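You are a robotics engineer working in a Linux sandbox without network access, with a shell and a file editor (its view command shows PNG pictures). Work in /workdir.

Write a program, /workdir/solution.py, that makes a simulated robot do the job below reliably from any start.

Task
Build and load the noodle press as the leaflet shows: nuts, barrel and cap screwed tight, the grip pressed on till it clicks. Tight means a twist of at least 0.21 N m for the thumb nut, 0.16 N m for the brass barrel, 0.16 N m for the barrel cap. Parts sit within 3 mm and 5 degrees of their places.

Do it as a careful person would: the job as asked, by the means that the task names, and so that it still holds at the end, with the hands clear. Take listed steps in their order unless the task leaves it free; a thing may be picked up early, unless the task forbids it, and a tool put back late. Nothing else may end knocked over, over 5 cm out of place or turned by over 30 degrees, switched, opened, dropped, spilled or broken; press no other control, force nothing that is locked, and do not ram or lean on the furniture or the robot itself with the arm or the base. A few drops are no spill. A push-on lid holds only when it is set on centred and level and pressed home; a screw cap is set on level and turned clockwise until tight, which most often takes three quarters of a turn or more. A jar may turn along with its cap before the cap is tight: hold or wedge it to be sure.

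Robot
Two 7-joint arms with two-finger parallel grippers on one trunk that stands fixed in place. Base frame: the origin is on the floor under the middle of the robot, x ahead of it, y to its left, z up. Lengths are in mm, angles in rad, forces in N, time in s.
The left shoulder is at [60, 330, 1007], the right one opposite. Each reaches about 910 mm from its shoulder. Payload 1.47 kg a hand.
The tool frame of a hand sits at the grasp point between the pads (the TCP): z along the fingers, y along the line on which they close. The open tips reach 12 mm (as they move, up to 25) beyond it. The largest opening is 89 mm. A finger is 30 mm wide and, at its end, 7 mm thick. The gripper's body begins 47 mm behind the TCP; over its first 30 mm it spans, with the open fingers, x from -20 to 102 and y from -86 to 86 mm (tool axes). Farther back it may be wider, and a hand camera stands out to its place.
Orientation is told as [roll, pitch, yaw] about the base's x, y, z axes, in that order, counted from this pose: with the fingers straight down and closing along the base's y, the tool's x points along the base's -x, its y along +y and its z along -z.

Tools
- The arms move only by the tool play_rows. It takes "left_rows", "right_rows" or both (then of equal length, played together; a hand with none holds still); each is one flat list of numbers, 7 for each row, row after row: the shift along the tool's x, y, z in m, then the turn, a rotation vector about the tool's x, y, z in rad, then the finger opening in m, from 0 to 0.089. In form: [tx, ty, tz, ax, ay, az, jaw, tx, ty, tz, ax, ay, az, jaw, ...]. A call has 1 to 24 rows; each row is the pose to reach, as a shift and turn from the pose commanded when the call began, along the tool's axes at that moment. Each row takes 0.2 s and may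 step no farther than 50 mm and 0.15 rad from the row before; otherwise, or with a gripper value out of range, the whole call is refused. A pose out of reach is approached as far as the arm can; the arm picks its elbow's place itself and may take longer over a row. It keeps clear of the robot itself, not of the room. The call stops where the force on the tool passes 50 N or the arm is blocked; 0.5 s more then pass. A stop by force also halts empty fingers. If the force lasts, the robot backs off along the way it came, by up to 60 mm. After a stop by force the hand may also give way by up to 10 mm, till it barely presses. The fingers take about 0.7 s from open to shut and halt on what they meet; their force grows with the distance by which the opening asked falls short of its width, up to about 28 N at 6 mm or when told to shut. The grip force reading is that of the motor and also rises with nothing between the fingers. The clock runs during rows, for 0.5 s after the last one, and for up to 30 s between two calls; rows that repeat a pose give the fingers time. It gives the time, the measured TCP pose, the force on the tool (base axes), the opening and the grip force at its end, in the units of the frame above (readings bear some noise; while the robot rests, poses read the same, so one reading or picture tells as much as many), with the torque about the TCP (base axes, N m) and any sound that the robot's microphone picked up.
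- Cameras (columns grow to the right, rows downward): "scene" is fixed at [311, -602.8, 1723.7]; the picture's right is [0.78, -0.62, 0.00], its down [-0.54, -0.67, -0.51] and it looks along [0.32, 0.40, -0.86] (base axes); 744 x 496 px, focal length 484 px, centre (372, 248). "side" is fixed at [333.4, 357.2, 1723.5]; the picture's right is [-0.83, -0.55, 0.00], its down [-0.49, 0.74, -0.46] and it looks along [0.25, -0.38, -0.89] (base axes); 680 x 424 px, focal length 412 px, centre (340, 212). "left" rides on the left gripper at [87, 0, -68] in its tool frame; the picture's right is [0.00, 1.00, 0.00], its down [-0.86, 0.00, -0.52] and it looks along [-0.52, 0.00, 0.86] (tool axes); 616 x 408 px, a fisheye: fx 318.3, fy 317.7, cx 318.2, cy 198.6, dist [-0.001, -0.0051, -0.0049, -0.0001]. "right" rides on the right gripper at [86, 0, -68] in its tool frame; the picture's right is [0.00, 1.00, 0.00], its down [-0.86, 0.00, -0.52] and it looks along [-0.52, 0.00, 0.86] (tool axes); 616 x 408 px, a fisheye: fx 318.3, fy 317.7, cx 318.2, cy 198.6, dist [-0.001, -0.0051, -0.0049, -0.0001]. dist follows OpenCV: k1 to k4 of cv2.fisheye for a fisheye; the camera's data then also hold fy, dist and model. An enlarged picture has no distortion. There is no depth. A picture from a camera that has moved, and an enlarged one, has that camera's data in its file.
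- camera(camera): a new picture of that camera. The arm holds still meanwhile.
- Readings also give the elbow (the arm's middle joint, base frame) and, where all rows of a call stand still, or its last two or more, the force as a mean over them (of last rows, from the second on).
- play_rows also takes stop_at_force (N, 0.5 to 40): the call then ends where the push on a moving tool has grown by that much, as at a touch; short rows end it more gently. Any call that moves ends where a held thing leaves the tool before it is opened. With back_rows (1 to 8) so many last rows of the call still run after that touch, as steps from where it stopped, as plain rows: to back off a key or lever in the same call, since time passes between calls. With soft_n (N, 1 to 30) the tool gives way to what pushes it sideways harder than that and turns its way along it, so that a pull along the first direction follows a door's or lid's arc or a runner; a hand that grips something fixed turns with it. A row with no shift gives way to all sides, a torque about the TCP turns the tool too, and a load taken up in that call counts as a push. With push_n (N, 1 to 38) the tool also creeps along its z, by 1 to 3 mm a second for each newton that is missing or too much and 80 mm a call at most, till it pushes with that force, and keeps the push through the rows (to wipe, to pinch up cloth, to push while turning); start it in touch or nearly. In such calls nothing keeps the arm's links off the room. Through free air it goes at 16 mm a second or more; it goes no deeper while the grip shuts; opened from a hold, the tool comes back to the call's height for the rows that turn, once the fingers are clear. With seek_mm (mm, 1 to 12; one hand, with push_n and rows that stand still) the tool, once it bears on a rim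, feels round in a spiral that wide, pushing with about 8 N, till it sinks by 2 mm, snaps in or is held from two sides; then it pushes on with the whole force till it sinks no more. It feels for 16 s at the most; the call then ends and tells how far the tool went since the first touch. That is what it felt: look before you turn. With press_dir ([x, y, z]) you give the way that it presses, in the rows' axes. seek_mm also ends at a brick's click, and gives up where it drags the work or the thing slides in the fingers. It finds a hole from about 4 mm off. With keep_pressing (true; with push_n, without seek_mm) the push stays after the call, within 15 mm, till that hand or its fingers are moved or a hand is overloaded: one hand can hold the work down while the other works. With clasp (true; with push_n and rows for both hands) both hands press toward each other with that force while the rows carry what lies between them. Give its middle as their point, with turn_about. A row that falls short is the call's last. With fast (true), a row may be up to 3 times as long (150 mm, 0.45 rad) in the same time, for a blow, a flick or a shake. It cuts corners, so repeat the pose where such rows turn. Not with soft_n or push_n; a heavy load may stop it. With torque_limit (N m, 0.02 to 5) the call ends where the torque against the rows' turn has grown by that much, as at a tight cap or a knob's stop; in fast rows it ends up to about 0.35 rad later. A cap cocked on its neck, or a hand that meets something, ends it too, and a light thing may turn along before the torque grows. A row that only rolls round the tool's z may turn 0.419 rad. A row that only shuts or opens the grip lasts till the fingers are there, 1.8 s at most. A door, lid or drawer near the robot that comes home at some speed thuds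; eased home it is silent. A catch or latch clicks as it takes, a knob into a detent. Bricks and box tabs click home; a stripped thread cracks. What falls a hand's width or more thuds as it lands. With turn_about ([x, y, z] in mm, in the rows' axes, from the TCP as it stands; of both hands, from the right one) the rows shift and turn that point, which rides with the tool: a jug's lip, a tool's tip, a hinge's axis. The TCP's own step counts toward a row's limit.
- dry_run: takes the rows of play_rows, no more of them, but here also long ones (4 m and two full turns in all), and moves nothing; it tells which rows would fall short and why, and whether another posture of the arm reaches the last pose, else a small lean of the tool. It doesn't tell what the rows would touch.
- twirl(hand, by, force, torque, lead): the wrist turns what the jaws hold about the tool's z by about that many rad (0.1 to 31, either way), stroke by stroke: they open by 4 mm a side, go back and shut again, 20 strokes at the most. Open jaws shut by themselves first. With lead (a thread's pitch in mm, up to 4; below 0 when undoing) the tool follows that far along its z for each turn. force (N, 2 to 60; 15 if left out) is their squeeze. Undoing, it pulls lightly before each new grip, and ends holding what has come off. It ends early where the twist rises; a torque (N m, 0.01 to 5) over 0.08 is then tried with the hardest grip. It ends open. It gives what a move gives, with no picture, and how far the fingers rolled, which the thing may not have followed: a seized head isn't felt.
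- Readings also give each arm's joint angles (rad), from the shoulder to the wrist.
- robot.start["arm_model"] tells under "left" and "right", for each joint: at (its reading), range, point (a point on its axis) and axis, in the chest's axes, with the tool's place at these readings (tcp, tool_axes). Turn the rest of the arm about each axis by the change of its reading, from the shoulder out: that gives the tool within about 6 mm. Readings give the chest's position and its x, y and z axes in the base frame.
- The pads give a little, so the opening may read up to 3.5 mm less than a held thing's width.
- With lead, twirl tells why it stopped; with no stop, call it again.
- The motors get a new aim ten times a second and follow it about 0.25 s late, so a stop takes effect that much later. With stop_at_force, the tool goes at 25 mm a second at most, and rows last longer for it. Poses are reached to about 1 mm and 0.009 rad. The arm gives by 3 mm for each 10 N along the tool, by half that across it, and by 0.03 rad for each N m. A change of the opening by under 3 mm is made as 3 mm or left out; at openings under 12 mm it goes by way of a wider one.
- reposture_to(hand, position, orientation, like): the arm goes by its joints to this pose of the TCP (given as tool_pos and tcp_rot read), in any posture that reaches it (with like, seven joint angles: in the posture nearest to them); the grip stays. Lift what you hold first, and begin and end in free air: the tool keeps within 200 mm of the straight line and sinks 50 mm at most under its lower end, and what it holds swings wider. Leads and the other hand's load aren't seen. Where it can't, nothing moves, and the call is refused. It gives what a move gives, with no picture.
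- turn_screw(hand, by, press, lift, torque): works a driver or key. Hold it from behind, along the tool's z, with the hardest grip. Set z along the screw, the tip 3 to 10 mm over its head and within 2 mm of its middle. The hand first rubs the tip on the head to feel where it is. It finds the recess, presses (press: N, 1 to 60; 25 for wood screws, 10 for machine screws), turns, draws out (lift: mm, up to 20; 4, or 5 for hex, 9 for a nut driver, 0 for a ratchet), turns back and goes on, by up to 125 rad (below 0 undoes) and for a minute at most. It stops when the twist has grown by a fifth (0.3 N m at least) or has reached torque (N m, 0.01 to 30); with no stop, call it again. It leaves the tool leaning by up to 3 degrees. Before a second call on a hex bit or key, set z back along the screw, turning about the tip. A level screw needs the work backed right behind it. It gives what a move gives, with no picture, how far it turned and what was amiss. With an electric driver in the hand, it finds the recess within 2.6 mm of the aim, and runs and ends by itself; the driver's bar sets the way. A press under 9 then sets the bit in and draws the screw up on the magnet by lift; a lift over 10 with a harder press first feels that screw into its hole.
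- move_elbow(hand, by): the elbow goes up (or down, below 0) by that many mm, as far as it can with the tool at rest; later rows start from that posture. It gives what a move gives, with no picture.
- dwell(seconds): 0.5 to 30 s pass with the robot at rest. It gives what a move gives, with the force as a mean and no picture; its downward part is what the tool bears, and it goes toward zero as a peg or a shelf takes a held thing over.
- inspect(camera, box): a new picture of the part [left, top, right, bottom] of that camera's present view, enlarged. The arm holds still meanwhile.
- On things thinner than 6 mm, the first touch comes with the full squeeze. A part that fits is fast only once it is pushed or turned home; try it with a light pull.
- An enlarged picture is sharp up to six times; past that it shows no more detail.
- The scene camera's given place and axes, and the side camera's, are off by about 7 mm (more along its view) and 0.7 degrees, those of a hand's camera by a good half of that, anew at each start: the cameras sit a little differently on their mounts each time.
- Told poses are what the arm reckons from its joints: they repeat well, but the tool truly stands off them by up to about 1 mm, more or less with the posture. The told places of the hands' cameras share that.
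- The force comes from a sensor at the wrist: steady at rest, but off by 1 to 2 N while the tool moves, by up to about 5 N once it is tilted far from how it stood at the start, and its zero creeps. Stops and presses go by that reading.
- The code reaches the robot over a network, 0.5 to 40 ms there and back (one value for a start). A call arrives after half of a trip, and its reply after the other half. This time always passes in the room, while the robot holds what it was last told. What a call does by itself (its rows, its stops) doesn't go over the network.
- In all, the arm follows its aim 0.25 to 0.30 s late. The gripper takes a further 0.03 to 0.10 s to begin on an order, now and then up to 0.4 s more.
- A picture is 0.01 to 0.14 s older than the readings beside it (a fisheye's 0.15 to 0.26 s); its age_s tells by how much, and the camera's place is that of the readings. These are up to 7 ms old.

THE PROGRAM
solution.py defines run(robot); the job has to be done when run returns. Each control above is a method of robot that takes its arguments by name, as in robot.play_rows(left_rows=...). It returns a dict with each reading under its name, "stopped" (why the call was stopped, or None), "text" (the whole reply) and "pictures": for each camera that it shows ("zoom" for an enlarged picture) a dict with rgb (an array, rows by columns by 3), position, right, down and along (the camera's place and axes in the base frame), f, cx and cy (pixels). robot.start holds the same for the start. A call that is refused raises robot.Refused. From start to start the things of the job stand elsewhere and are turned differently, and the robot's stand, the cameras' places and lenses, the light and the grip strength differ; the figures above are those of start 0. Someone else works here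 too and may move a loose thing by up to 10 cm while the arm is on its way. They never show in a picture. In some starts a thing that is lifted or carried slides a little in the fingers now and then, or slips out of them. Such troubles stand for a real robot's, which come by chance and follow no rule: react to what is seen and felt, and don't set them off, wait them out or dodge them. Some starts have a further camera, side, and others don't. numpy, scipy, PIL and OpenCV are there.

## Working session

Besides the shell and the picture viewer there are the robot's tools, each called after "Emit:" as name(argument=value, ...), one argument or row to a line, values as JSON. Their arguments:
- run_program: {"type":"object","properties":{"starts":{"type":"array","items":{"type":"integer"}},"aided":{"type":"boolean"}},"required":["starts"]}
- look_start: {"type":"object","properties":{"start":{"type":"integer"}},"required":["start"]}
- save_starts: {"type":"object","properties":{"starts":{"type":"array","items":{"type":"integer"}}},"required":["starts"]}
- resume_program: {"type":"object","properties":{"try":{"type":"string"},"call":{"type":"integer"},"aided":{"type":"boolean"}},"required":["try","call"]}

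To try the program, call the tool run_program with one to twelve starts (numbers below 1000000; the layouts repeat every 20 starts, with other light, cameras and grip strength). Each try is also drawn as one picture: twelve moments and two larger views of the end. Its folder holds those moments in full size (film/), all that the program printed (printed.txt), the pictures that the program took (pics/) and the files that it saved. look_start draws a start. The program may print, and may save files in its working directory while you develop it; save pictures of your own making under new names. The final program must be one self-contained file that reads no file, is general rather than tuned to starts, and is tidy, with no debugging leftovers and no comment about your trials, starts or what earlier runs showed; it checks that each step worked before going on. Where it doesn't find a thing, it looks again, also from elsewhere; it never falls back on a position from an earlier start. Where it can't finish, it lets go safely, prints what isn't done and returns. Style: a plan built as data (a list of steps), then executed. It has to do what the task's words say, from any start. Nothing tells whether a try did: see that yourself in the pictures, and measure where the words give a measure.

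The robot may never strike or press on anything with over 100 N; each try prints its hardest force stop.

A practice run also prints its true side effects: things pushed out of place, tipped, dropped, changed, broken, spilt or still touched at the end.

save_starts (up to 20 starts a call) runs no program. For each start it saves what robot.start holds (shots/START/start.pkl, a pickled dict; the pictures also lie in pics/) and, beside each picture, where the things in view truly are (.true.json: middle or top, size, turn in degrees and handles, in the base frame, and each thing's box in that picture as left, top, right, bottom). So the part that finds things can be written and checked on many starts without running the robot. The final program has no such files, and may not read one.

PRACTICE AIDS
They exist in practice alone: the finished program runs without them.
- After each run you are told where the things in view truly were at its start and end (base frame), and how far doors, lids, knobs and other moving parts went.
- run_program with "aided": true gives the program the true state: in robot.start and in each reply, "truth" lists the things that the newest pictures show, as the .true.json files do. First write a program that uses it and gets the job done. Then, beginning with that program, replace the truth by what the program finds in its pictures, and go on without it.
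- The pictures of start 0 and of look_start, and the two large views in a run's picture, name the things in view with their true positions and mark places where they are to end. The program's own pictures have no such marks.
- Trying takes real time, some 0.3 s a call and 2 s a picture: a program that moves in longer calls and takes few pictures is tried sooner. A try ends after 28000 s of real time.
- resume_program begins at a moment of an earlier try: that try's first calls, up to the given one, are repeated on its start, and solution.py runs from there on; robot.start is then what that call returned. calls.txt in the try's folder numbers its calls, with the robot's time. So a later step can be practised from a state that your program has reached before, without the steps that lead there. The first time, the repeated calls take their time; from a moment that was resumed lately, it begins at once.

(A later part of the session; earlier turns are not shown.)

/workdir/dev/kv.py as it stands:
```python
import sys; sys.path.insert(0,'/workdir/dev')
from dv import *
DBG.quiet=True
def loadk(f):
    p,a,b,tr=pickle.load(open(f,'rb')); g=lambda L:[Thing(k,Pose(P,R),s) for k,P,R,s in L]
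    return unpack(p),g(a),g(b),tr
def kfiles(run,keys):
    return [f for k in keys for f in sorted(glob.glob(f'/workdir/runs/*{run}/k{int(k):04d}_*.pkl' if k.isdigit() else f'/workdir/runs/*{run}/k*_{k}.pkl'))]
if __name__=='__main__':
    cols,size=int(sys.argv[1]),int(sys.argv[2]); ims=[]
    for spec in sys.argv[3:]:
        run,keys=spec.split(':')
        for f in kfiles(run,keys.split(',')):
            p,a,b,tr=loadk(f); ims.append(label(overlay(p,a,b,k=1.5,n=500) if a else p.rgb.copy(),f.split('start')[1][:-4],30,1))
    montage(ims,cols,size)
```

View /tmp/a.png

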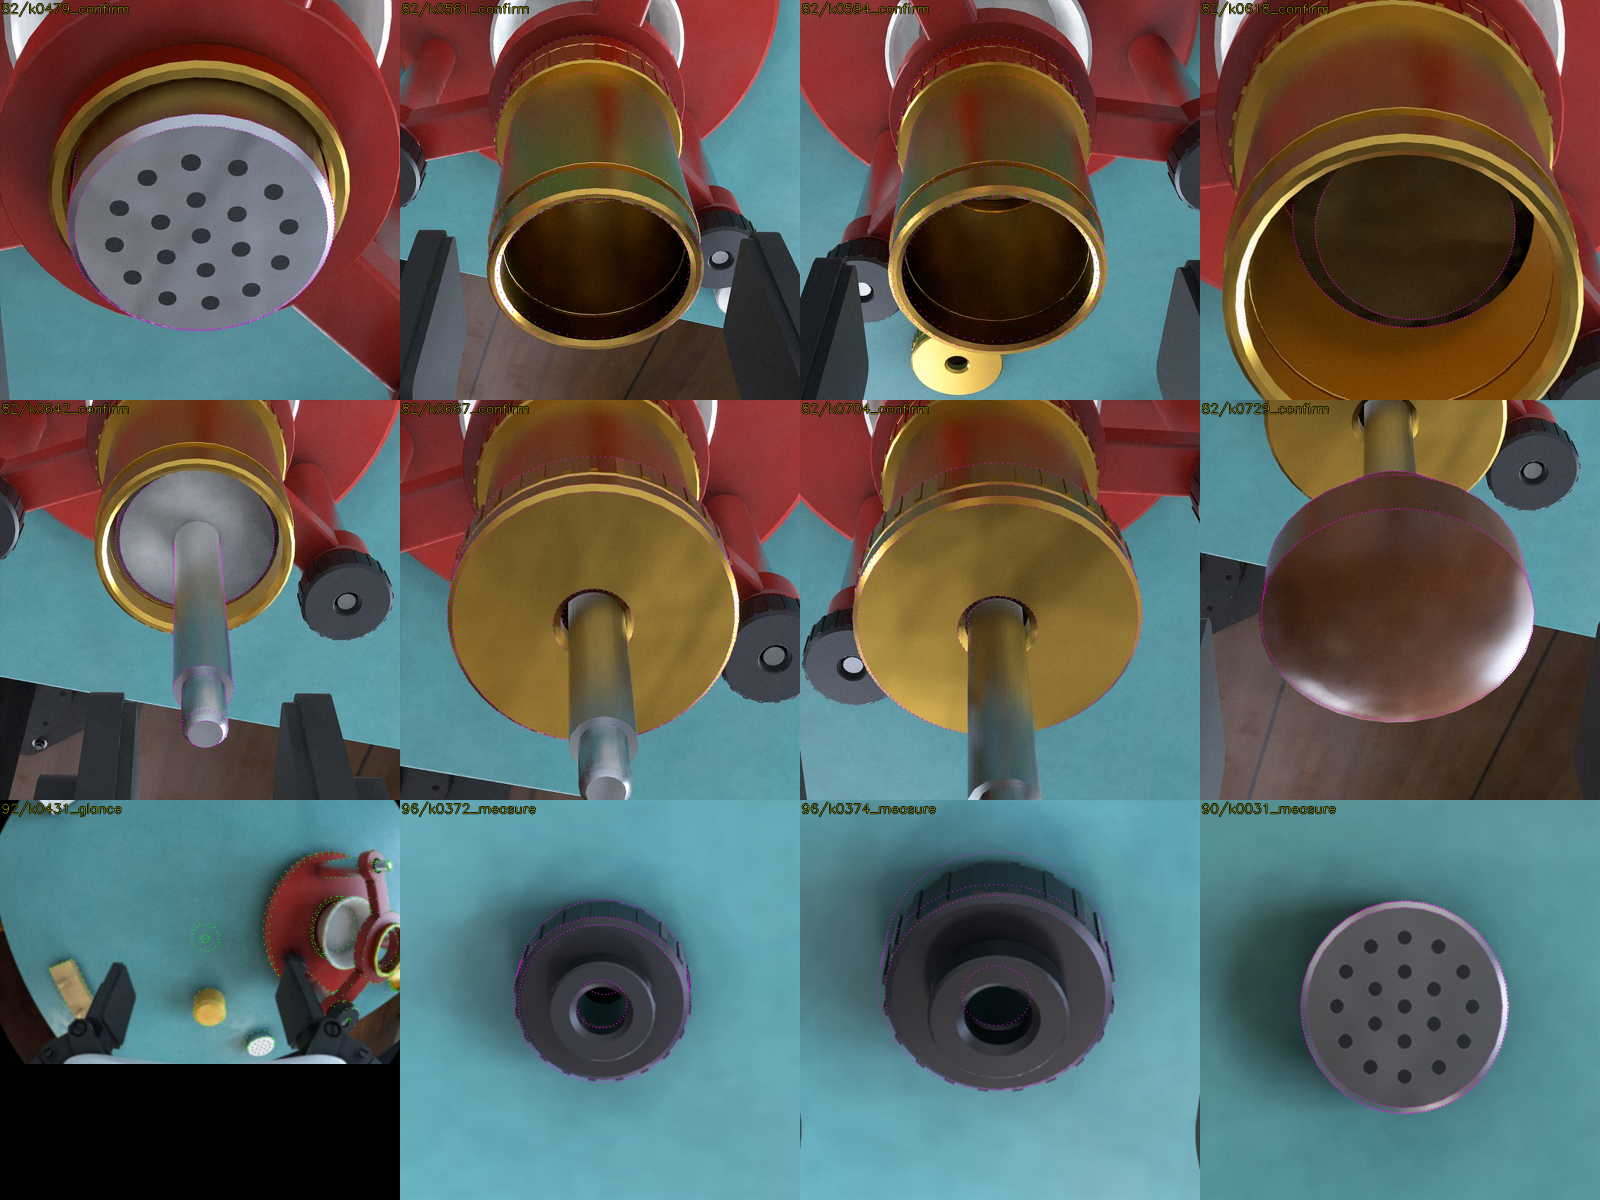

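```bash
cd /workdir/dev; python kv.py 3 520 019_start96:334,339,379 019_start92:239 019_start80:134 019_start85:621; cat dv.py; sed -n '/==== step 10/,/==== step 11/p' ../runs/019_start85/log.txt | grep -v update | cut -c1-200 | head -20; cat ../src/c_table.py | head -80
```

```text
import sys,pickle,glob,time,json; sys.path.insert(0,'/workdir/dev')
from sol import *
import sol
np.set_printoptions(precision=2,suppress=True,linewidth=170,legacy='1.25')
def unpack(d):
    data=dict(d['data']); data['rgb']=cv2.imdecode(data['rgb'],1); p=Picture(data)
    p.raw=p.pose; p.pose=Pose(*d['pose']); p.tool=d['tool'] and Pose(*d['tool']); p.gap=d['gap']; p.close_up=p.tool is not None and 'model' not in data; return p
def loadpic(f):
    c=json.load(open(f.replace('.png','.json'))); c['rgb']=cv2.imread(f)[:,:,::-1].copy(); return Picture(c)
def montage(ims,cols,size=None,out='/tmp/a.png'):
    if size: ims=[cv2.resize(i,(size,int(size*i.shape[0]/i.shape[1])),interpolation=cv2.INTER_AREA if size<i.shape[1] else cv2.INTER_CUBIC) for i in ims]
    H=max(i.shape[0] for i in ims);W=max(i.shape[1] for i in ims)
    M=np.zeros((H*((len(ims)+cols-1)//cols),W*cols,3),np.uint8)
    for j,i in enumerate(ims): M[j//cols*H:j//cols*H+i.shape[0],j%cols*W:j%cols*W+i.shape[1]]=i
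    cv2.imwrite(out,M[:,:,::-1])
def label(im,t,y=16,s=0.55): 
    cv2.putText(im,t,(3,y),0,s,(0,0,0),3); cv2.putText(im,t,(3,y),0,s,(255,255,0),1); return im
KIND={'press base':'base','catching cup':'cup','press yoke':'yoke','press leg':'leg','noodle die':'die','dough roll':'dough','press plunger':'plunger','thumb nut':'nut','brass barrel':'barrel','barrel cap':'cap','plunger grip':'grip','peg board':'rack'}
def truth_thing(t):
    k=KIND[t['name']]; c=np.array(t['centre'],float)
    R=turn(UP*rad(t['yaw']+90))
    if t['tilt']>5: R=turn(UP*rad(t['yaw']))@turn([0,rad(t['tilt']),0])
    p=c-R[:,2]*HEIGHT[k]/2
    if k=='yoke': p=p-18*R[:,0]
    if t['tilt']<1: p[2]=t['foot_top_z'][0]
    return Thing(k,Pose(p,R))
def overlay(pic,things,others=(),k=1,n=900,crop=False,im=None):
    im=cv2.resize(pic.rgb,None,fx=k,fy=k,interpolation=cv2.INTER_CUBIC) if im is None else im
    o=Outline(pic,things,others,n)
    for u in (o.pixels+0.5)*k-0.5: cv2.circle(im,(int(round(u[0])),int(round(u[1]))),0 if k<1.5 else 1,(0,255,0) if things[0].kind in('base','yoke') else (255,0,255),-1)
    if crop and len(o.pixels):
        lo=o.pixels.min(0)*k; hi=o.pixels.max(0)*k; c=(lo+hi)/2; h=max(hi-lo)/2*1.12
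        im=cv2.getRectSubPix(im,(int(2*h),int(2*h)),(float(int(c[0])),float(int(c[1]))))
    return im
[604 1085s] ==== step 10
[604 1085s] pick dough left cost 70 swing, tilt [-20.  45.]
[608 1104s]   travel left [817. -41. 883.] joints [ 0.15  1.15  0.54  0.96 -0.2   0.4  -0.44] off [-1.  -1.9 -1.3]
[610 1104s]   measure dough [-0.2 -0.2] 0.87 (belief-truth [ 0.4 -0.4  0.4] z[740.0, 775.0] yaw 39.0 tilt 0)
[611 1107s]   travel left [818. -41. 809.] joints [ 0.16  1.3   0.55  0.89 -0.2   0.33 -0.51] off [0.7 0.1 0.4]
[612 1107s]   measure dough [-0.3  0.2] 0.87 (belief-truth [ 0.1 -0.1  0.4] z[740.0, 775.0] yaw 39.0 tilt 0)
[614 1110s]   grasp dough gap 33.9 grip 1.7 force [ 0.1 -1.6 -0.4] off [-0.33  0.15 -0.42]
[617 1114s]   hold dough gap 33.9 [-0.63 -0.33  1.05] -1.6 q 0.45 [-0.49 -0.28  0.68] -1.1 q 0.46 col 0.89 (belief-truth [0.8 0.4 0.3] z[800.0, 835.0] yaw 38.0 tilt 1)
[618 1118s]   travel left [522.  52. 878.] joints [ 1.88  0.51 -1.27  2.32 -0.68  0.26  1.64] off [0.4 0.2 0.6]
[621 1121s]   hold dough gap 33.9 [-0.24 -0.04 -0.36] 0.0 q 0.13 [-1.13 -0.14 -2.36] 1.0 q 0.43 col 0.9 (belief-truth [ 0.2 -0.2 -0.9] z[770.0, 806.0] yaw 99.0 tilt 0)
[622 1123s]   lower: above 4.8 aside [-0.01 -0.51] push [0.  0.  0.2] False
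[623 1125s]   lower: above -1.7 aside [0.29 0.59] push [0.1 0.1 0.3] True
[625 1128s] pick dough right cost 0 swing, tilt [0. 0.]
[628 1140s]    > reposture_to 
[630 1148s]   travel right [533.  55. 884.] joints [ 0.19  0.65  0.66  1.51 -0.43  1.13  0.25] off [ 0.7 -0.2 -0.2]
[632 1148s]   measure dough [ 0.1 -0.1] 0.85 (belief-truth [ 0.3 -0.4  0.4] z[740.0, 775.0] yaw 97.0 tilt 0)
[633 1152s]   travel right [533.  56. 804.] joints [ 0.2   0.76  0.62  1.58 -0.51  0.97  0.3 ] off [-1.  -0.4 -0.5]
[634 1152s]   measure dough [ 0.5 -0.1] 0.64 (belief-truth [ 0.8 -0.5  0.4] z[740.0, 775.0] yaw 97.0 tilt 0)
[636 1155s]    > play_rows stopped in row 1 (right hand): the held thing left the tool; the commanded pose is now the measured one
[636 1155s]   grasp dough gap 36.7 grip 0.0 force [ 0.2 -0.5  0. ] off [0.33 0.11 0.26]
# ---------------------------------------------------------------- the table

TABLE_HEIGHT = 740.0
LEAFLET_LEAN = rad(17)


def table_pixels(rgb):
    """Where a picture has the table's blue-green."""
    r, g, b = np.moveaxis(cv2.GaussianBlur(rgb.astype(np.float32), (0, 0), 1.0) + 8, -1, 0)
    return (g > 1.22 * r) & (b > 1.22 * r) & (b < 1.5 * g) & (g > 35)


class Table:
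    """The table top and the leaflet on it, from a picture of a fixed camera."""
    CELL = 5.0

    def __init__(self, picture):
        self.z = TABLE_HEIGHT
        xs, ys = np.meshgrid(np.arange(-500, 1400, self.CELL), np.arange(-1400, 1400, self.CELL), indexing="ij")
        places = np.dstack([xs, ys, np.full(xs.shape, self.z)])
        pixels = picture.project(places)
        seen = ndimage.binary_erosion(picture.shows(pixels), iterations=3)
        top = ndimage.binary_opening(sample(table_pixels(picture.rgb).astype(np.float32), pixels) > 0.5, iterations=2)
        labels, count = ndimage.label(top)
        if not count:
            raise Trouble("the table is not in view")
        top = labels == 1 + np.argmax(np.bincount(labels.ravel())[1:])
        self.outline = cv2.convexHull(places[top][:, :2].astype(np.float32))
        inside = places[top]
        rim = places[seen & top & ~ndimage.binary_erosion(ndimage.binary_fill_holes(top))]
        self.inward, self.front = self._front_edge(inside, rim)
        self.along = np.cross(UP, self.inward)
        self.ends = np.percentile(inside @ self.along, [0.05, 99.95])
        self.leaflet = self._leaflet(rim)

    @staticmethod
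    def _front_edge(inside, rim):
        """The straight edge that faces the robot: its normal into the table, and its distance."""
        best = (-1, None, None)
        for angle in bearing(inside.mean(0)) + rad(np.arange(-50, 50, 0.5)):
            depth = rim @ level(angle)
            front = np.percentile(depth, 2)
            best = max(best, (np.sum(abs(depth - front) < 7), angle, front), key=lambda b: b[0])
        return level(best[1]), best[2]

    def _leaflet(self, rim):
        """The leaflet's foot as a pose: x points into it, y along it."""
        depth = rim @ self.inward - self.front
        rim = rim[(depth > 300) & (depth < 600)]
        best = (0, 0.0, None)
        for angle in bearing(self.inward) + rad(np.arange(-20, 20.1, 1.0)) if len(rim) else ():
            depth = rim @ level(angle)
            near = abs(depth[:, None] - depth) < 6
            line = near[np.argmax(near.sum(1))]
            best = max(best, (line.sum(), angle, rim[line]), key=lambda b: b[0])
        if best[0] * self.CELL < 150:
            return None
        axes = turn(UP * best[1])
        return Pose(axes @ np.percentile(best[2] @ axes, [10, 90], axis=0).mean(0), axes)

    def margin(self, point):
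        """How far inside the seen table top a point lies."""
        return cv2.pointPolygonTest(self.outline, (float(point[0]), float(point[1])), True)

    def place(self, depth, aside):
        """The points of the top at these distances behind the front edge and along it."""
        return np.multiply.outer(self.front + depth, self.inward) + np.multiply.outer(aside, self.along) + UP * self.z

    def leaflet_distance(self, points):
        if self.leaflet is None:
            return np.full(len(points), np.inf)
        x, y, z = self.leaflet.inner(points).T
        return np.max([z * np.sin(LEAFLET_LEAN) - x * np.cos(LEAFLET_LEAN), abs(y) - 250, z - 300], axis=0)
```

View /tmp/a.png

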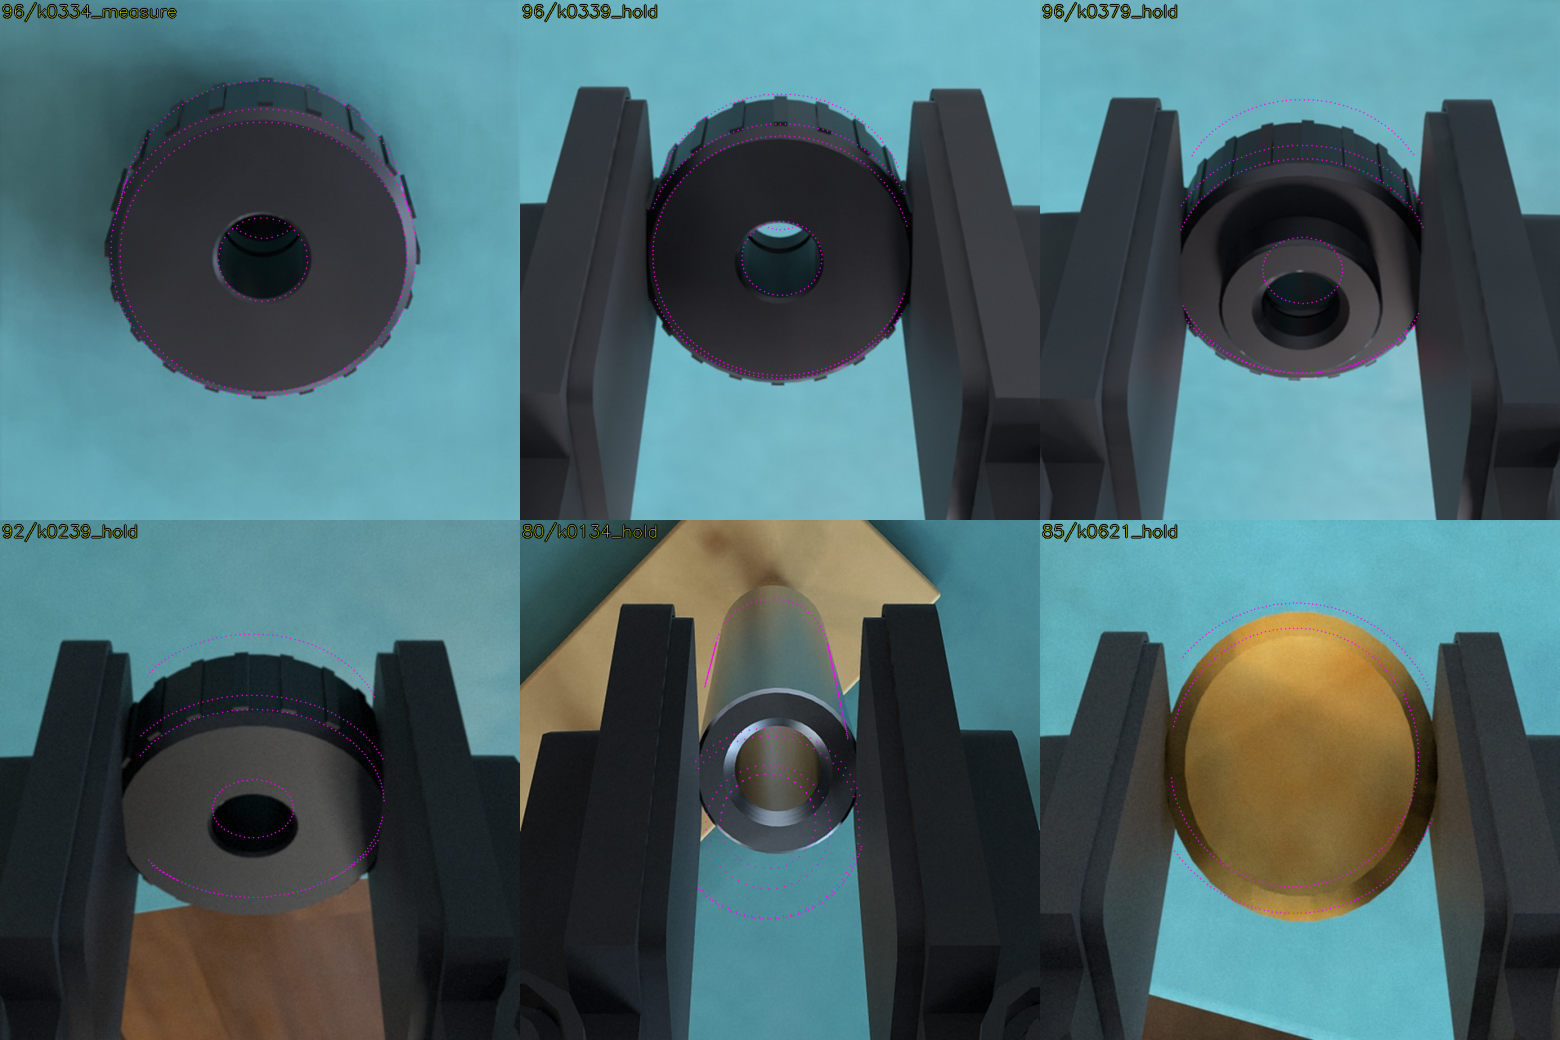

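```bash
cd /workdir; wc -l src/*.py dev/*.py; cat src/a_geometry.py src/b_shapes.py
```

```text
   205 src/a_geometry.py
   174 src/b_shapes.py
    75 src/c_table.py
   266 src/d_arm.py
   143 src/e_fit.py
    83 src/f_find.py
   132 src/g_scene.py
   163 src/h_plan.py
   144 src/i_move.py
   157 src/j_hand.py
   247 src/k_build.py
    28 src/l_run.py
    29 dev/cal.py
    28 dev/colstat.py
     8 dev/common.py
    40 dev/dbg.py
    28 dev/det.py
    34 dev/dv.py
    24 dev/e1.py
    29 dev/e2.py
    24 dev/e3.py
    39 dev/e4.py
    20 dev/e5.py
    12 dev/e6.py
    29 dev/e7.py
    15 dev/e8.py
     7 dev/ed.py
    26 dev/fitprof.py
    18 dev/h1.py
    15 dev/kv.py
    22 dev/layouts.py
    65 dev/lib0.py
    13 dev/mont.py
    21 dev/mos.py
    30 dev/plan.py
    25 dev/prof.py
    18 dev/radial.py
  1857 dev/sol.py
    16 dev/top.py
    10 dev/x1.py
  4319 total
"""Builds and loads the noodle press in the order of its leaflet.

Lengths are in mm, angles in rad, forces in N and twists in N m; places are in the base frame.
"""
import itertools
from collections import namedtuple
from dataclasses import dataclass, field, replace
from functools import cached_property, lru_cache, partial

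import cv2
import numpy as np
from scipy import ndimage
from scipy.optimize import least_squares
from scipy.spatial import cKDTree
from scipy.spatial.transform import Rotation

# ---------------------------------------------------------------- geometry

UP = np.array([0.0, 0.0, 1.0])
THIRD = 2 * np.pi / 3
rad = np.radians


class Trouble(Exception):
    """Something did not work out; the step may be tried again."""


def unit(v):
    return v / (np.linalg.norm(v, axis=-1, keepdims=True) + 1e-12)


def wrap(angle, period=2 * np.pi):
    return (angle + period / 2) % period - period / 2


def turn(vector):
    return Rotation.from_rotvec(vector).as_matrix()


def turn_vector(matrix):
    return Rotation.from_matrix(matrix).as_rotvec()


def level(angle):
    """The horizontal unit vector with this bearing."""
    return np.array([np.cos(angle), np.sin(angle), 0.0])


def bearing(v):
    return np.arctan2(v[1], v[0])


def flat(v):
    return v * (1.0, 1.0, 0.0)


def span(v):
    """The horizontal length of a vector."""
    return np.hypot(v[..., 0], v[..., 1])


@dataclass(frozen=True, eq=False)
class Pose:
    """A place and a set of axes (the columns of R)."""
    p: np.ndarray
    R: np.ndarray = field(default_factory=lambda: np.eye(3))

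    def __matmul__(self, other):
        return Pose(self.p + self.R @ other.p, self.R @ other.R)

    def inverse(self):
        return Pose(-self.R.T @ self.p, self.R.T)

    def outer(self, points):
        return np.asarray(points, float) @ self.R.T + self.p

    def inner(self, points):
        return (points - self.p) @ self.R

    def shifted(self, shift):
        return Pose(self.p + shift, self.R)

    def raised(self, height):
        return self.shifted(UP * height)

    def turned(self, vector, pivot=None):
        pivot = self.p if pivot is None else pivot
        matrix = turn(vector)
        return Pose(pivot + matrix @ (self.p - pivot), matrix @ self.R)


# The ranges of log(red / green), log(green / blue) and log(green / the table's green).
COLOURS = {
    "table": ((-9, -0.2), (-0.4, 0.2), (-1.4, 9)),
    "red": ((0.55, 9), (-0.25, 0.25), (-9, 9)),
    "brown": ((0.1, 0.62), (-0.08, 0.46), (-9, 0.15)),
    "brass": ((-0.5, 0.7), (0.27, 9), (-9, 9)),
    "dough": ((0.0, 0.45), (0.3, 9), (-0.6, 9)),
    "wood": ((0.0, 0.36), (0.1, 0.5), (-0.55, 9)),
    "white": ((-0.22, 0.15), (-0.15, 0.15), (-0.45, 9)),
    "steel": ((-0.24, 0.2), (-0.2, 0.12), (-0.65, 9)),
    "black": ((-0.33, 0.12), (-0.28, 0.1), (-9, -0.35)),
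}


class Picture:
    """A camera picture with its projection."""

    def __init__(self, data):
        self.data = data
        self.rgb = data["rgb"]
        self.size = np.array(self.rgb.shape[1::-1])
        axes = np.column_stack([data["right"], data["down"], data["along"]])
        self.pose = Pose(np.array(data["position"], float), Rotation.from_matrix(axes).as_matrix())
        self.focal = np.array([data["f"], data.get("fy", data["f"])])
        self.centre = np.array([data["cx"], data["cy"]]) - 0.5
        self.tool = None
        self.gap = None
        self.close_up = False
        self._windows = {}

    def remount(self, error):
        """Corrects a hand camera's place by an error given in tool axes."""
        self.pose = self.tool @ error @ self.tool.inverse() @ self.pose

    def project(self, points):
        local = self.pose.inner(points)
        if self.data.get("model") == "fisheye":
            radius = span(local) + 1e-9
            angle = np.arctan2(radius, local[..., 2])
            scale = angle * np.polyval([*self.data["dist"][::-1], 1], np.minimum(angle, 1.4) ** 2) / radius
        else:
            scale = 1 / np.maximum(local[..., 2], 1e-3)
        return self.centre + self.focal * local[..., :2] * scale[..., None]

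    def shows(self, pixels, margin=3):
        return np.all((pixels >= margin) & (pixels <= self.size - 1 - margin), axis=-1)

    def scale(self, point):
        """Pixels to the mm at that point."""
        return self.focal[0] / np.linalg.norm(point - self.pose.p)

    def filtered(self, method, blur, pixels):
        """The values at some pixels of what a method makes of the picture; only the part needed is worked out."""
        ends = [(pixels[..., k].min(initial=9999), pixels[..., k].max(initial=0)) for k in (0, 1)]
        low, high = np.clip(np.transpose(ends), 0, self.size - 1)
        known = self._windows.get((method, blur))
        if not (known and np.all(known[0] <= low) and np.all(high <= known[1])):
            low, high = np.minimum(low, high) - 30, high + 30
            corner, end = np.maximum(low - 4 * blur, 0).astype(int), (high + 4 * blur).astype(int)
            window = method(self.rgb[corner[1]:end[1], corner[0]:end[0]], blur)
            known = self._windows[method, blur] = low, high, corner, window
        return sample(known[3], pixels - known[2])

    @cached_property
    def smooth(self):
        return cv2.GaussianBlur(self.rgb, (0, 0), 1.0)

    @cached_property
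    def table_green(self):
        r, g, _ = np.log(self.smooth[::4, ::4].reshape(-1, 3).T + 8.0)
        table = (r - g < -0.25) & (g > 3.8)
        return np.median(g[table] if table.mean() > 0.03 else g)

    def coloured(self, colour, pixels):
        """Which of the pixels have this colour; a close-up has no measure for brightness."""
        rgb = sample(self.smooth, pixels)
        r, g, b = np.moveaxis(np.log(rgb + 8.0), -1, 0)
        hues = [r - g, g - b] if self.close_up else [r - g, g - b, g - self.table_green]
        glare = (rgb[..., 0] > 235) & (rgb[..., 1] > 235) & (colour in ("brass", "steel", "white"))
        fits = np.all([(low <= hue) & (hue <= high) for hue, (low, high) in zip(hues, COLOURS[colour])], axis=0)
        return (fits | glare) & self.shows(pixels, 0)


def tones(rgb, blur):
    """A picture on a scale on which equal contrasts give equal steps."""
    return cv2.GaussianBlur(100 * np.log(rgb.astype(np.float32) + 40), (0, 0), blur)


def edges(rgb, blur):
    """For each pixel, its edge strength (0 to 1) times the cosine and sine of twice the edge's angle."""
    shades, gain = tones(rgb, blur), 2.5 * np.hypot(blur, 1.0) / 8
    gx, gy = cv2.Sobel(shades, -1, 1, 0, scale=gain), cv2.Sobel(shades, -1, 0, 1, scale=gain)
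    cosine, sine = (cv2.transform(image, np.full((1, 3), 1 / 3)) for image in (gx * gx - gy * gy, 2 * gx * gy))
    step = np.sqrt(cv2.magnitude(cosine, sine)) + 1e-6
    return cv2.merge([cosine, sine]) / (step * (step + 14))[..., None]


def sample(image, pixels):
    """The image's values at pixel places of any shape (..., 2); zero outside it."""
    places = np.clip(pixels.reshape(-1, 2), -9, 30000).astype(np.float32)
    count = len(places)
    places = np.pad(places, ((0, -count % 256 or 256), (0, 0))).reshape(-1, 256, 2)
    values = cv2.remap(image, places, None, cv2.INTER_LINEAR)
    return values.reshape(-1, *image.shape[2:])[:count].reshape(pixels.shape[:-1] + image.shape[2:])


def exposed_like(sharp, coarse):
    """The sharp picture with the exposure of the coarse one, which also fills in where the sharp one is washed out."""
    sharp, coarse = sharp.astype(np.float32), coarse.astype(np.float32)
    usable = cv2.GaussianBlur((sharp.max(2) < 250).astype(np.float32), (0, 0), 2)[..., None]
    gain = (cv2.blur(coarse * usable, (91, 91)) + 1) / (cv2.blur(sharp * usable, (91, 91)) + 1)
    return np.clip(usable * sharp * gain + (1 - usable) * coarse, 0, 255)


# ---------------------------------------------------------------- shapes of the parts


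class Turned:
    """A body of revolution about an upright axis.

    The profile runs anticlockwise through (radius, height); a third number weighs that corner's edge.
    """

    def __init__(self, colour, profile, at=(0, 0, 0), weight=1.0):
        self.colour, self.at, self.weight = colour, np.array(at, float), weight
        self.corners = np.array([corner[:2] for corner in profile], float)
        self.marks = np.array([corner[2] if len(corner) > 2 else 0.4 for corner in profile])
        self.sides = np.roll(self.corners, -1, axis=0) - self.corners
        self.normals = unit(self.sides[:, ::-1] * (1, -1))

    @staticmethod
    def _spin(radial, angles):
        radial = np.broadcast_to(radial, (len(angles), 2))
        return np.c_[radial[:, 0] * np.cos(angles), radial[:, 0] * np.sin(angles), radial[:, 1]]

    def outline(self, eye, spacing):
        """Points on the edges that face the eye, with their tangents, outward normals and weights."""
        eye, found = eye - self.at, []
        for index, (corner, side, normal) in enumerate(zip(self.corners, self.sides, self.normals)):
            before = self.normals[index - 1]
            if corner[0] > 0:
                count = max(int(2 * np.pi * corner[0] / spacing), 10)
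                angles = (np.arange(count) + 0.37 * index) * 2 * np.pi / count
                points = self._spin(corner, angles)
                faces = [np.sum(self._spin(n, angles) * (eye - points), axis=1) > 0 for n in (before, normal)]
                weights = np.where(faces[0] & faces[1], self.marks[index], 1.0) * (faces[0] | faces[1])
                found.append(np.c_[points + self.at, self._spin((1, 0), angles + np.pi / 2),
                                   self._spin(unit(before + normal), angles),
                                   weights * 2 * np.pi * corner[0] / count])
            if normal[0] > 0.05:
                reach = (corner[0] - normal[1] * (eye[2] - corner[1]) / normal[0]) / (span(eye) + 1e-9)
                count = max(int(np.linalg.norm(side) / spacing), 1)
                shares = (np.arange(count)[:, None] + 0.5) / count
                for sign in (-1, 1) if abs(reach) < 1 else ():
                    angles = np.full(count, bearing(eye) + sign * np.arccos(reach))
                    found.append(np.c_[self._spin(corner + shares * side, angles) + self.at,
                                       self._spin(unit(side), angles), self._spin(normal, angles),
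                                       np.full(count, np.linalg.norm(side) / count)])
        return np.vstack(found) * ([1] * 9 + [self.weight])

    def surface(self, spacing):
        """Points spread evenly over the surface, with their normals."""
        areas = np.linalg.norm(self.sides, axis=1) * 2 * np.pi * (self.corners[:, 0] + self.sides[:, 0] / 2)
        steps = np.arange(0.5, areas.sum() / spacing ** 2)
        places = np.interp(steps * spacing ** 2, np.r_[0, np.cumsum(areas)], np.arange(len(areas) + 1))
        index = np.minimum(places.astype(int), len(areas) - 1)
        profile = self.corners[index] + (places - index)[:, None] * self.sides[index]
        return np.c_[self._spin(profile, steps * 2.4) + self.at, self._spin(self.normals[index], steps * 2.4)]

    def hides(self, points, eye):
        """Which points this body hides from the eye."""
        start, ray = (points - self.at)[:, None], (eye - points)[:, None]
        rise = np.where(abs(self.sides[:, 1]) < 0.01, 0.01, self.sides[:, 1])
        share0, share1 = (start[..., 2] - self.corners[:, 1]) / rise, ray[..., 2] / rise
        radius0, radius1 = self.corners[:, 0] + share0 * self.sides[:, 0], share1 * self.sides[:, 0]
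        a = span(ray) ** 2 - radius1 ** 2 + 1e-9
        b = np.sum(start[..., :2] * ray[..., :2], axis=-1) - radius0 * radius1
        root = b * b - a * (span(start) ** 2 - radius0 ** 2)
        hidden = np.zeros(len(points), bool)
        for sign in (-1, 1):
            way = (-b + sign * np.sqrt(abs(root))) / a
            share = share0 + way * share1
            hidden |= np.any((root > 0) & (way > 0) & (way < 1) & (share >= 0) & (share <= 1), axis=1)
        return hidden


class Block:
    """A box between two corners, turned about the upright."""

    def __init__(self, colour, low, high, yaw=0.0, weight=1.0):
        self.colour, self.weight, self.axes = colour, weight, turn(UP * yaw)
        self.middle, self.half = np.add(low, high) / 2, np.subtract(high, low) / 2

    def outline(self, eye, spacing):
        eye, found = eye @ self.axes - self.middle, []
        for (along, one, two), a, b in itertools.product(((0, 1, 2), (1, 2, 0), (2, 0, 1)), (-1, 1), (-1, 1)):
            faces = int(a * eye[one] > self.half[one]) + int(b * eye[two] > self.half[two])
            count = max(int(2 * self.half[along] / spacing), 1)
            tangent, corner = np.eye(3)[along], a * np.eye(3)[one] + b * np.eye(3)[two]
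            points = self.middle + self.half * (corner + np.outer((2 * np.arange(count) + 1) / count - 1, tangent))
            weight = (0.0, 1.0, 0.3)[faces] * self.weight * 2 * self.half[along] / count
            found.append(np.c_[points @ self.axes.T,
                               np.tile([*self.axes @ tangent, *self.axes @ unit(corner), weight], (count, 1))])
        return np.vstack(found)

    def surface(self, spacing):
        grid = [np.linspace(-1, 1, int(np.ceil(2 * half / spacing)) + 1) for half in self.half]
        grid = np.stack(np.meshgrid(*grid), axis=-1).reshape(-1, 3)
        grid = grid[abs(grid).max(1) == 1]
        return np.c_[(self.middle + grid * self.half) @ self.axes.T, unit(np.trunc(grid)) @ self.axes.T]

    def hides(self, points, eye):
        start, ray = points @ self.axes - self.middle, (eye - points) @ self.axes + 1e-9
        near, far = np.sort([(-self.half - start) / ray, (self.half - start) / ray], axis=0)
        return np.maximum(near.max(1), 0) < np.minimum(far.min(1), 1)


STUD_CIRCLE, STUD_HEIGHT = 72.0, 118.0
STUDS = np.array([STUD_CIRCLE * level(k * THIRD) for k in range(3)])
STUD_TIP = [(0, 104), (4, 104, 0.1), (4, 116.3), (2.8, 118), (0, 118)]
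PEG_PITCH, RACK_TOP = 50.0, 10.0

SHAPES = {
    "base": [Turned("red", [(0, 0), (90, 0), (92, 2), (92, 12.5), (89.2, 16), (38.9, 16), (38.9, 18), (35.8, 18),
                            (34.8, 16), (0, 16)], weight=0.6)]
    + [Turned("mirror", [(0, 16), (4, 16, 0), (4, 104, 0), (0, 104)], at, 0.5) for at in STUDS]
    + [Turned("steel", STUD_TIP, at, 3) for at in STUDS],
    "tip": [Turned("steel", STUD_TIP)],
    "cup": [Turned("white", [(0, 0), (31, 0), (40.6, 31), (38.9, 31.2), (29.3, 3, 0.2), (0, 3)])],
    "leg": [Turned("mirror", [(4.5, 0, 0), (9, 0, 0), (9, 74.2, 0), (4.5, 73.5, 0)], weight=0.3),
            Turned("steel", [(4.5, 73.5, 1), (9, 74.2, 1), (8.5, 75), (5.8, 75)])],
    "rack": [Block("wood", (-75, -25, 0), (75, 25, RACK_TOP))],
    "yoke": [Turned("red", [(16.2, 0), (31.8, 0), (32.8, 1), (32.8, 13), (20.5, 13, 0), (20.5, 12.8, 0.2), (16.2, 12.8)]),
             Turned("brass", [(20.5, 13), (23.9, 13, 1), (23.9, 19.3), (23.2, 20), (21.5, 20), (20.5, 19)])]
    + [Turned("red", [(4.6, 0), (12.4, 0), (12.4, 13), (6.3, 13), (4.6, 11.3, 1)], at) for at in STUDS]
    + [Block("red", (30, -8.1, 2.3), (64, 8.1, 11), k * THIRD) for k in range(3)],
    "nut": [Turned("black", [(4.3, 0), (9, 0), (9, 5), (14.9, 5), (14.9, 15), (13.9, 16), (4.3, 16, 1)])],
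    "die": [Turned("mirror", [(0, 0), (18.7, 0), (19.9, 1.2), (19.9, 14.9, 0), (0, 14.9)], weight=0.5),
            Turned("steel", [(0, 14.9), (19.9, 14.9, 1), (18.7, 16, 0.6), (0, 16)])],
    "barrel": [Turned("brass", [(24.3, 0, 0.7), (27.3, 0), (27.8, 0.6), (27.8, 8.1), (28.4, 8.8, 0.1), (28.4, 19.2),
                                (24.3, 20.4), (24.3, 66.9), (23.2, 67.1, 0.1), (23.2, 74.3), (22.5, 75, 0.7),
                                (21.3, 75), (20.3, 74, 0.7), (20.3, 8), (24.3, 7, 0.2)])],
    "dough": [Turned("dough", [(0, 0), (15, 0), (18.5, 4), (18.5, 30.7, 0.2), (14.9, 34.7), (0, 34.7)])],
    "plunger": [Turned("white", [(0, 0), (18, 0), (19.9, 2), (19.9, 15.3, 0.2), (18.9, 16, 0.2), (0, 16)]),
                Turned("mirror", [(0, 16), (5.5, 16, 1), (5.5, 74.7), (4, 75, 0.2), (4, 85.5), (2.9, 87), (0, 87)],
                       weight=2)],
    "cap": [Turned("brass", [(24.5, 0), (28, 0), (28, 10), (28, 14.7), (26.9, 16), (7.7, 16), (6.1, 14.5, 1),
                             (6.1, 10), (24.5, 10)])],
    "grip": [Turned("brown", [(0, 0), (14, 0), (14, 13), (22, 15), (22, 25, 0.1), (14, 31, 0), (0, 31)])],
}


@dataclass(eq=False)
class Thing:
    """A part, and where it is believed to be. Its pose has its origin in the middle of its underside."""
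    kind: str
    pose: Pose
    score: float = 0.0

    @property
    def solids(self):
        return SHAPES[self.kind]

    @property
    def points(self):
        return self.pose.outer(SKINS[self.kind])

    @property
    def middle(self):
        return self.pose.outer(UP * HEIGHT[self.kind] / 2)

    @property
    def axis(self):
        return self.pose.R[:, 2]

    def at(self, pose):
        return replace(self, pose=pose)

    def hides(self, points, eye):
        return np.any([solid.hides(self.pose.inner(points), self.pose.inner(eye)) for solid in self.solids], axis=0)


SKINS = {kind: np.vstack([solid.surface(13 if kind == "base" else 7)[:, :3] for solid in solids])
         for kind, solids in SHAPES.items()}
HEIGHT = {kind: max(solid.surface(1.5)[:, 2].max() for solid in solids) for kind, solids in SHAPES.items()}
RADIUS = {kind: span(skin).max() for kind, skin in SKINS.items()}
```

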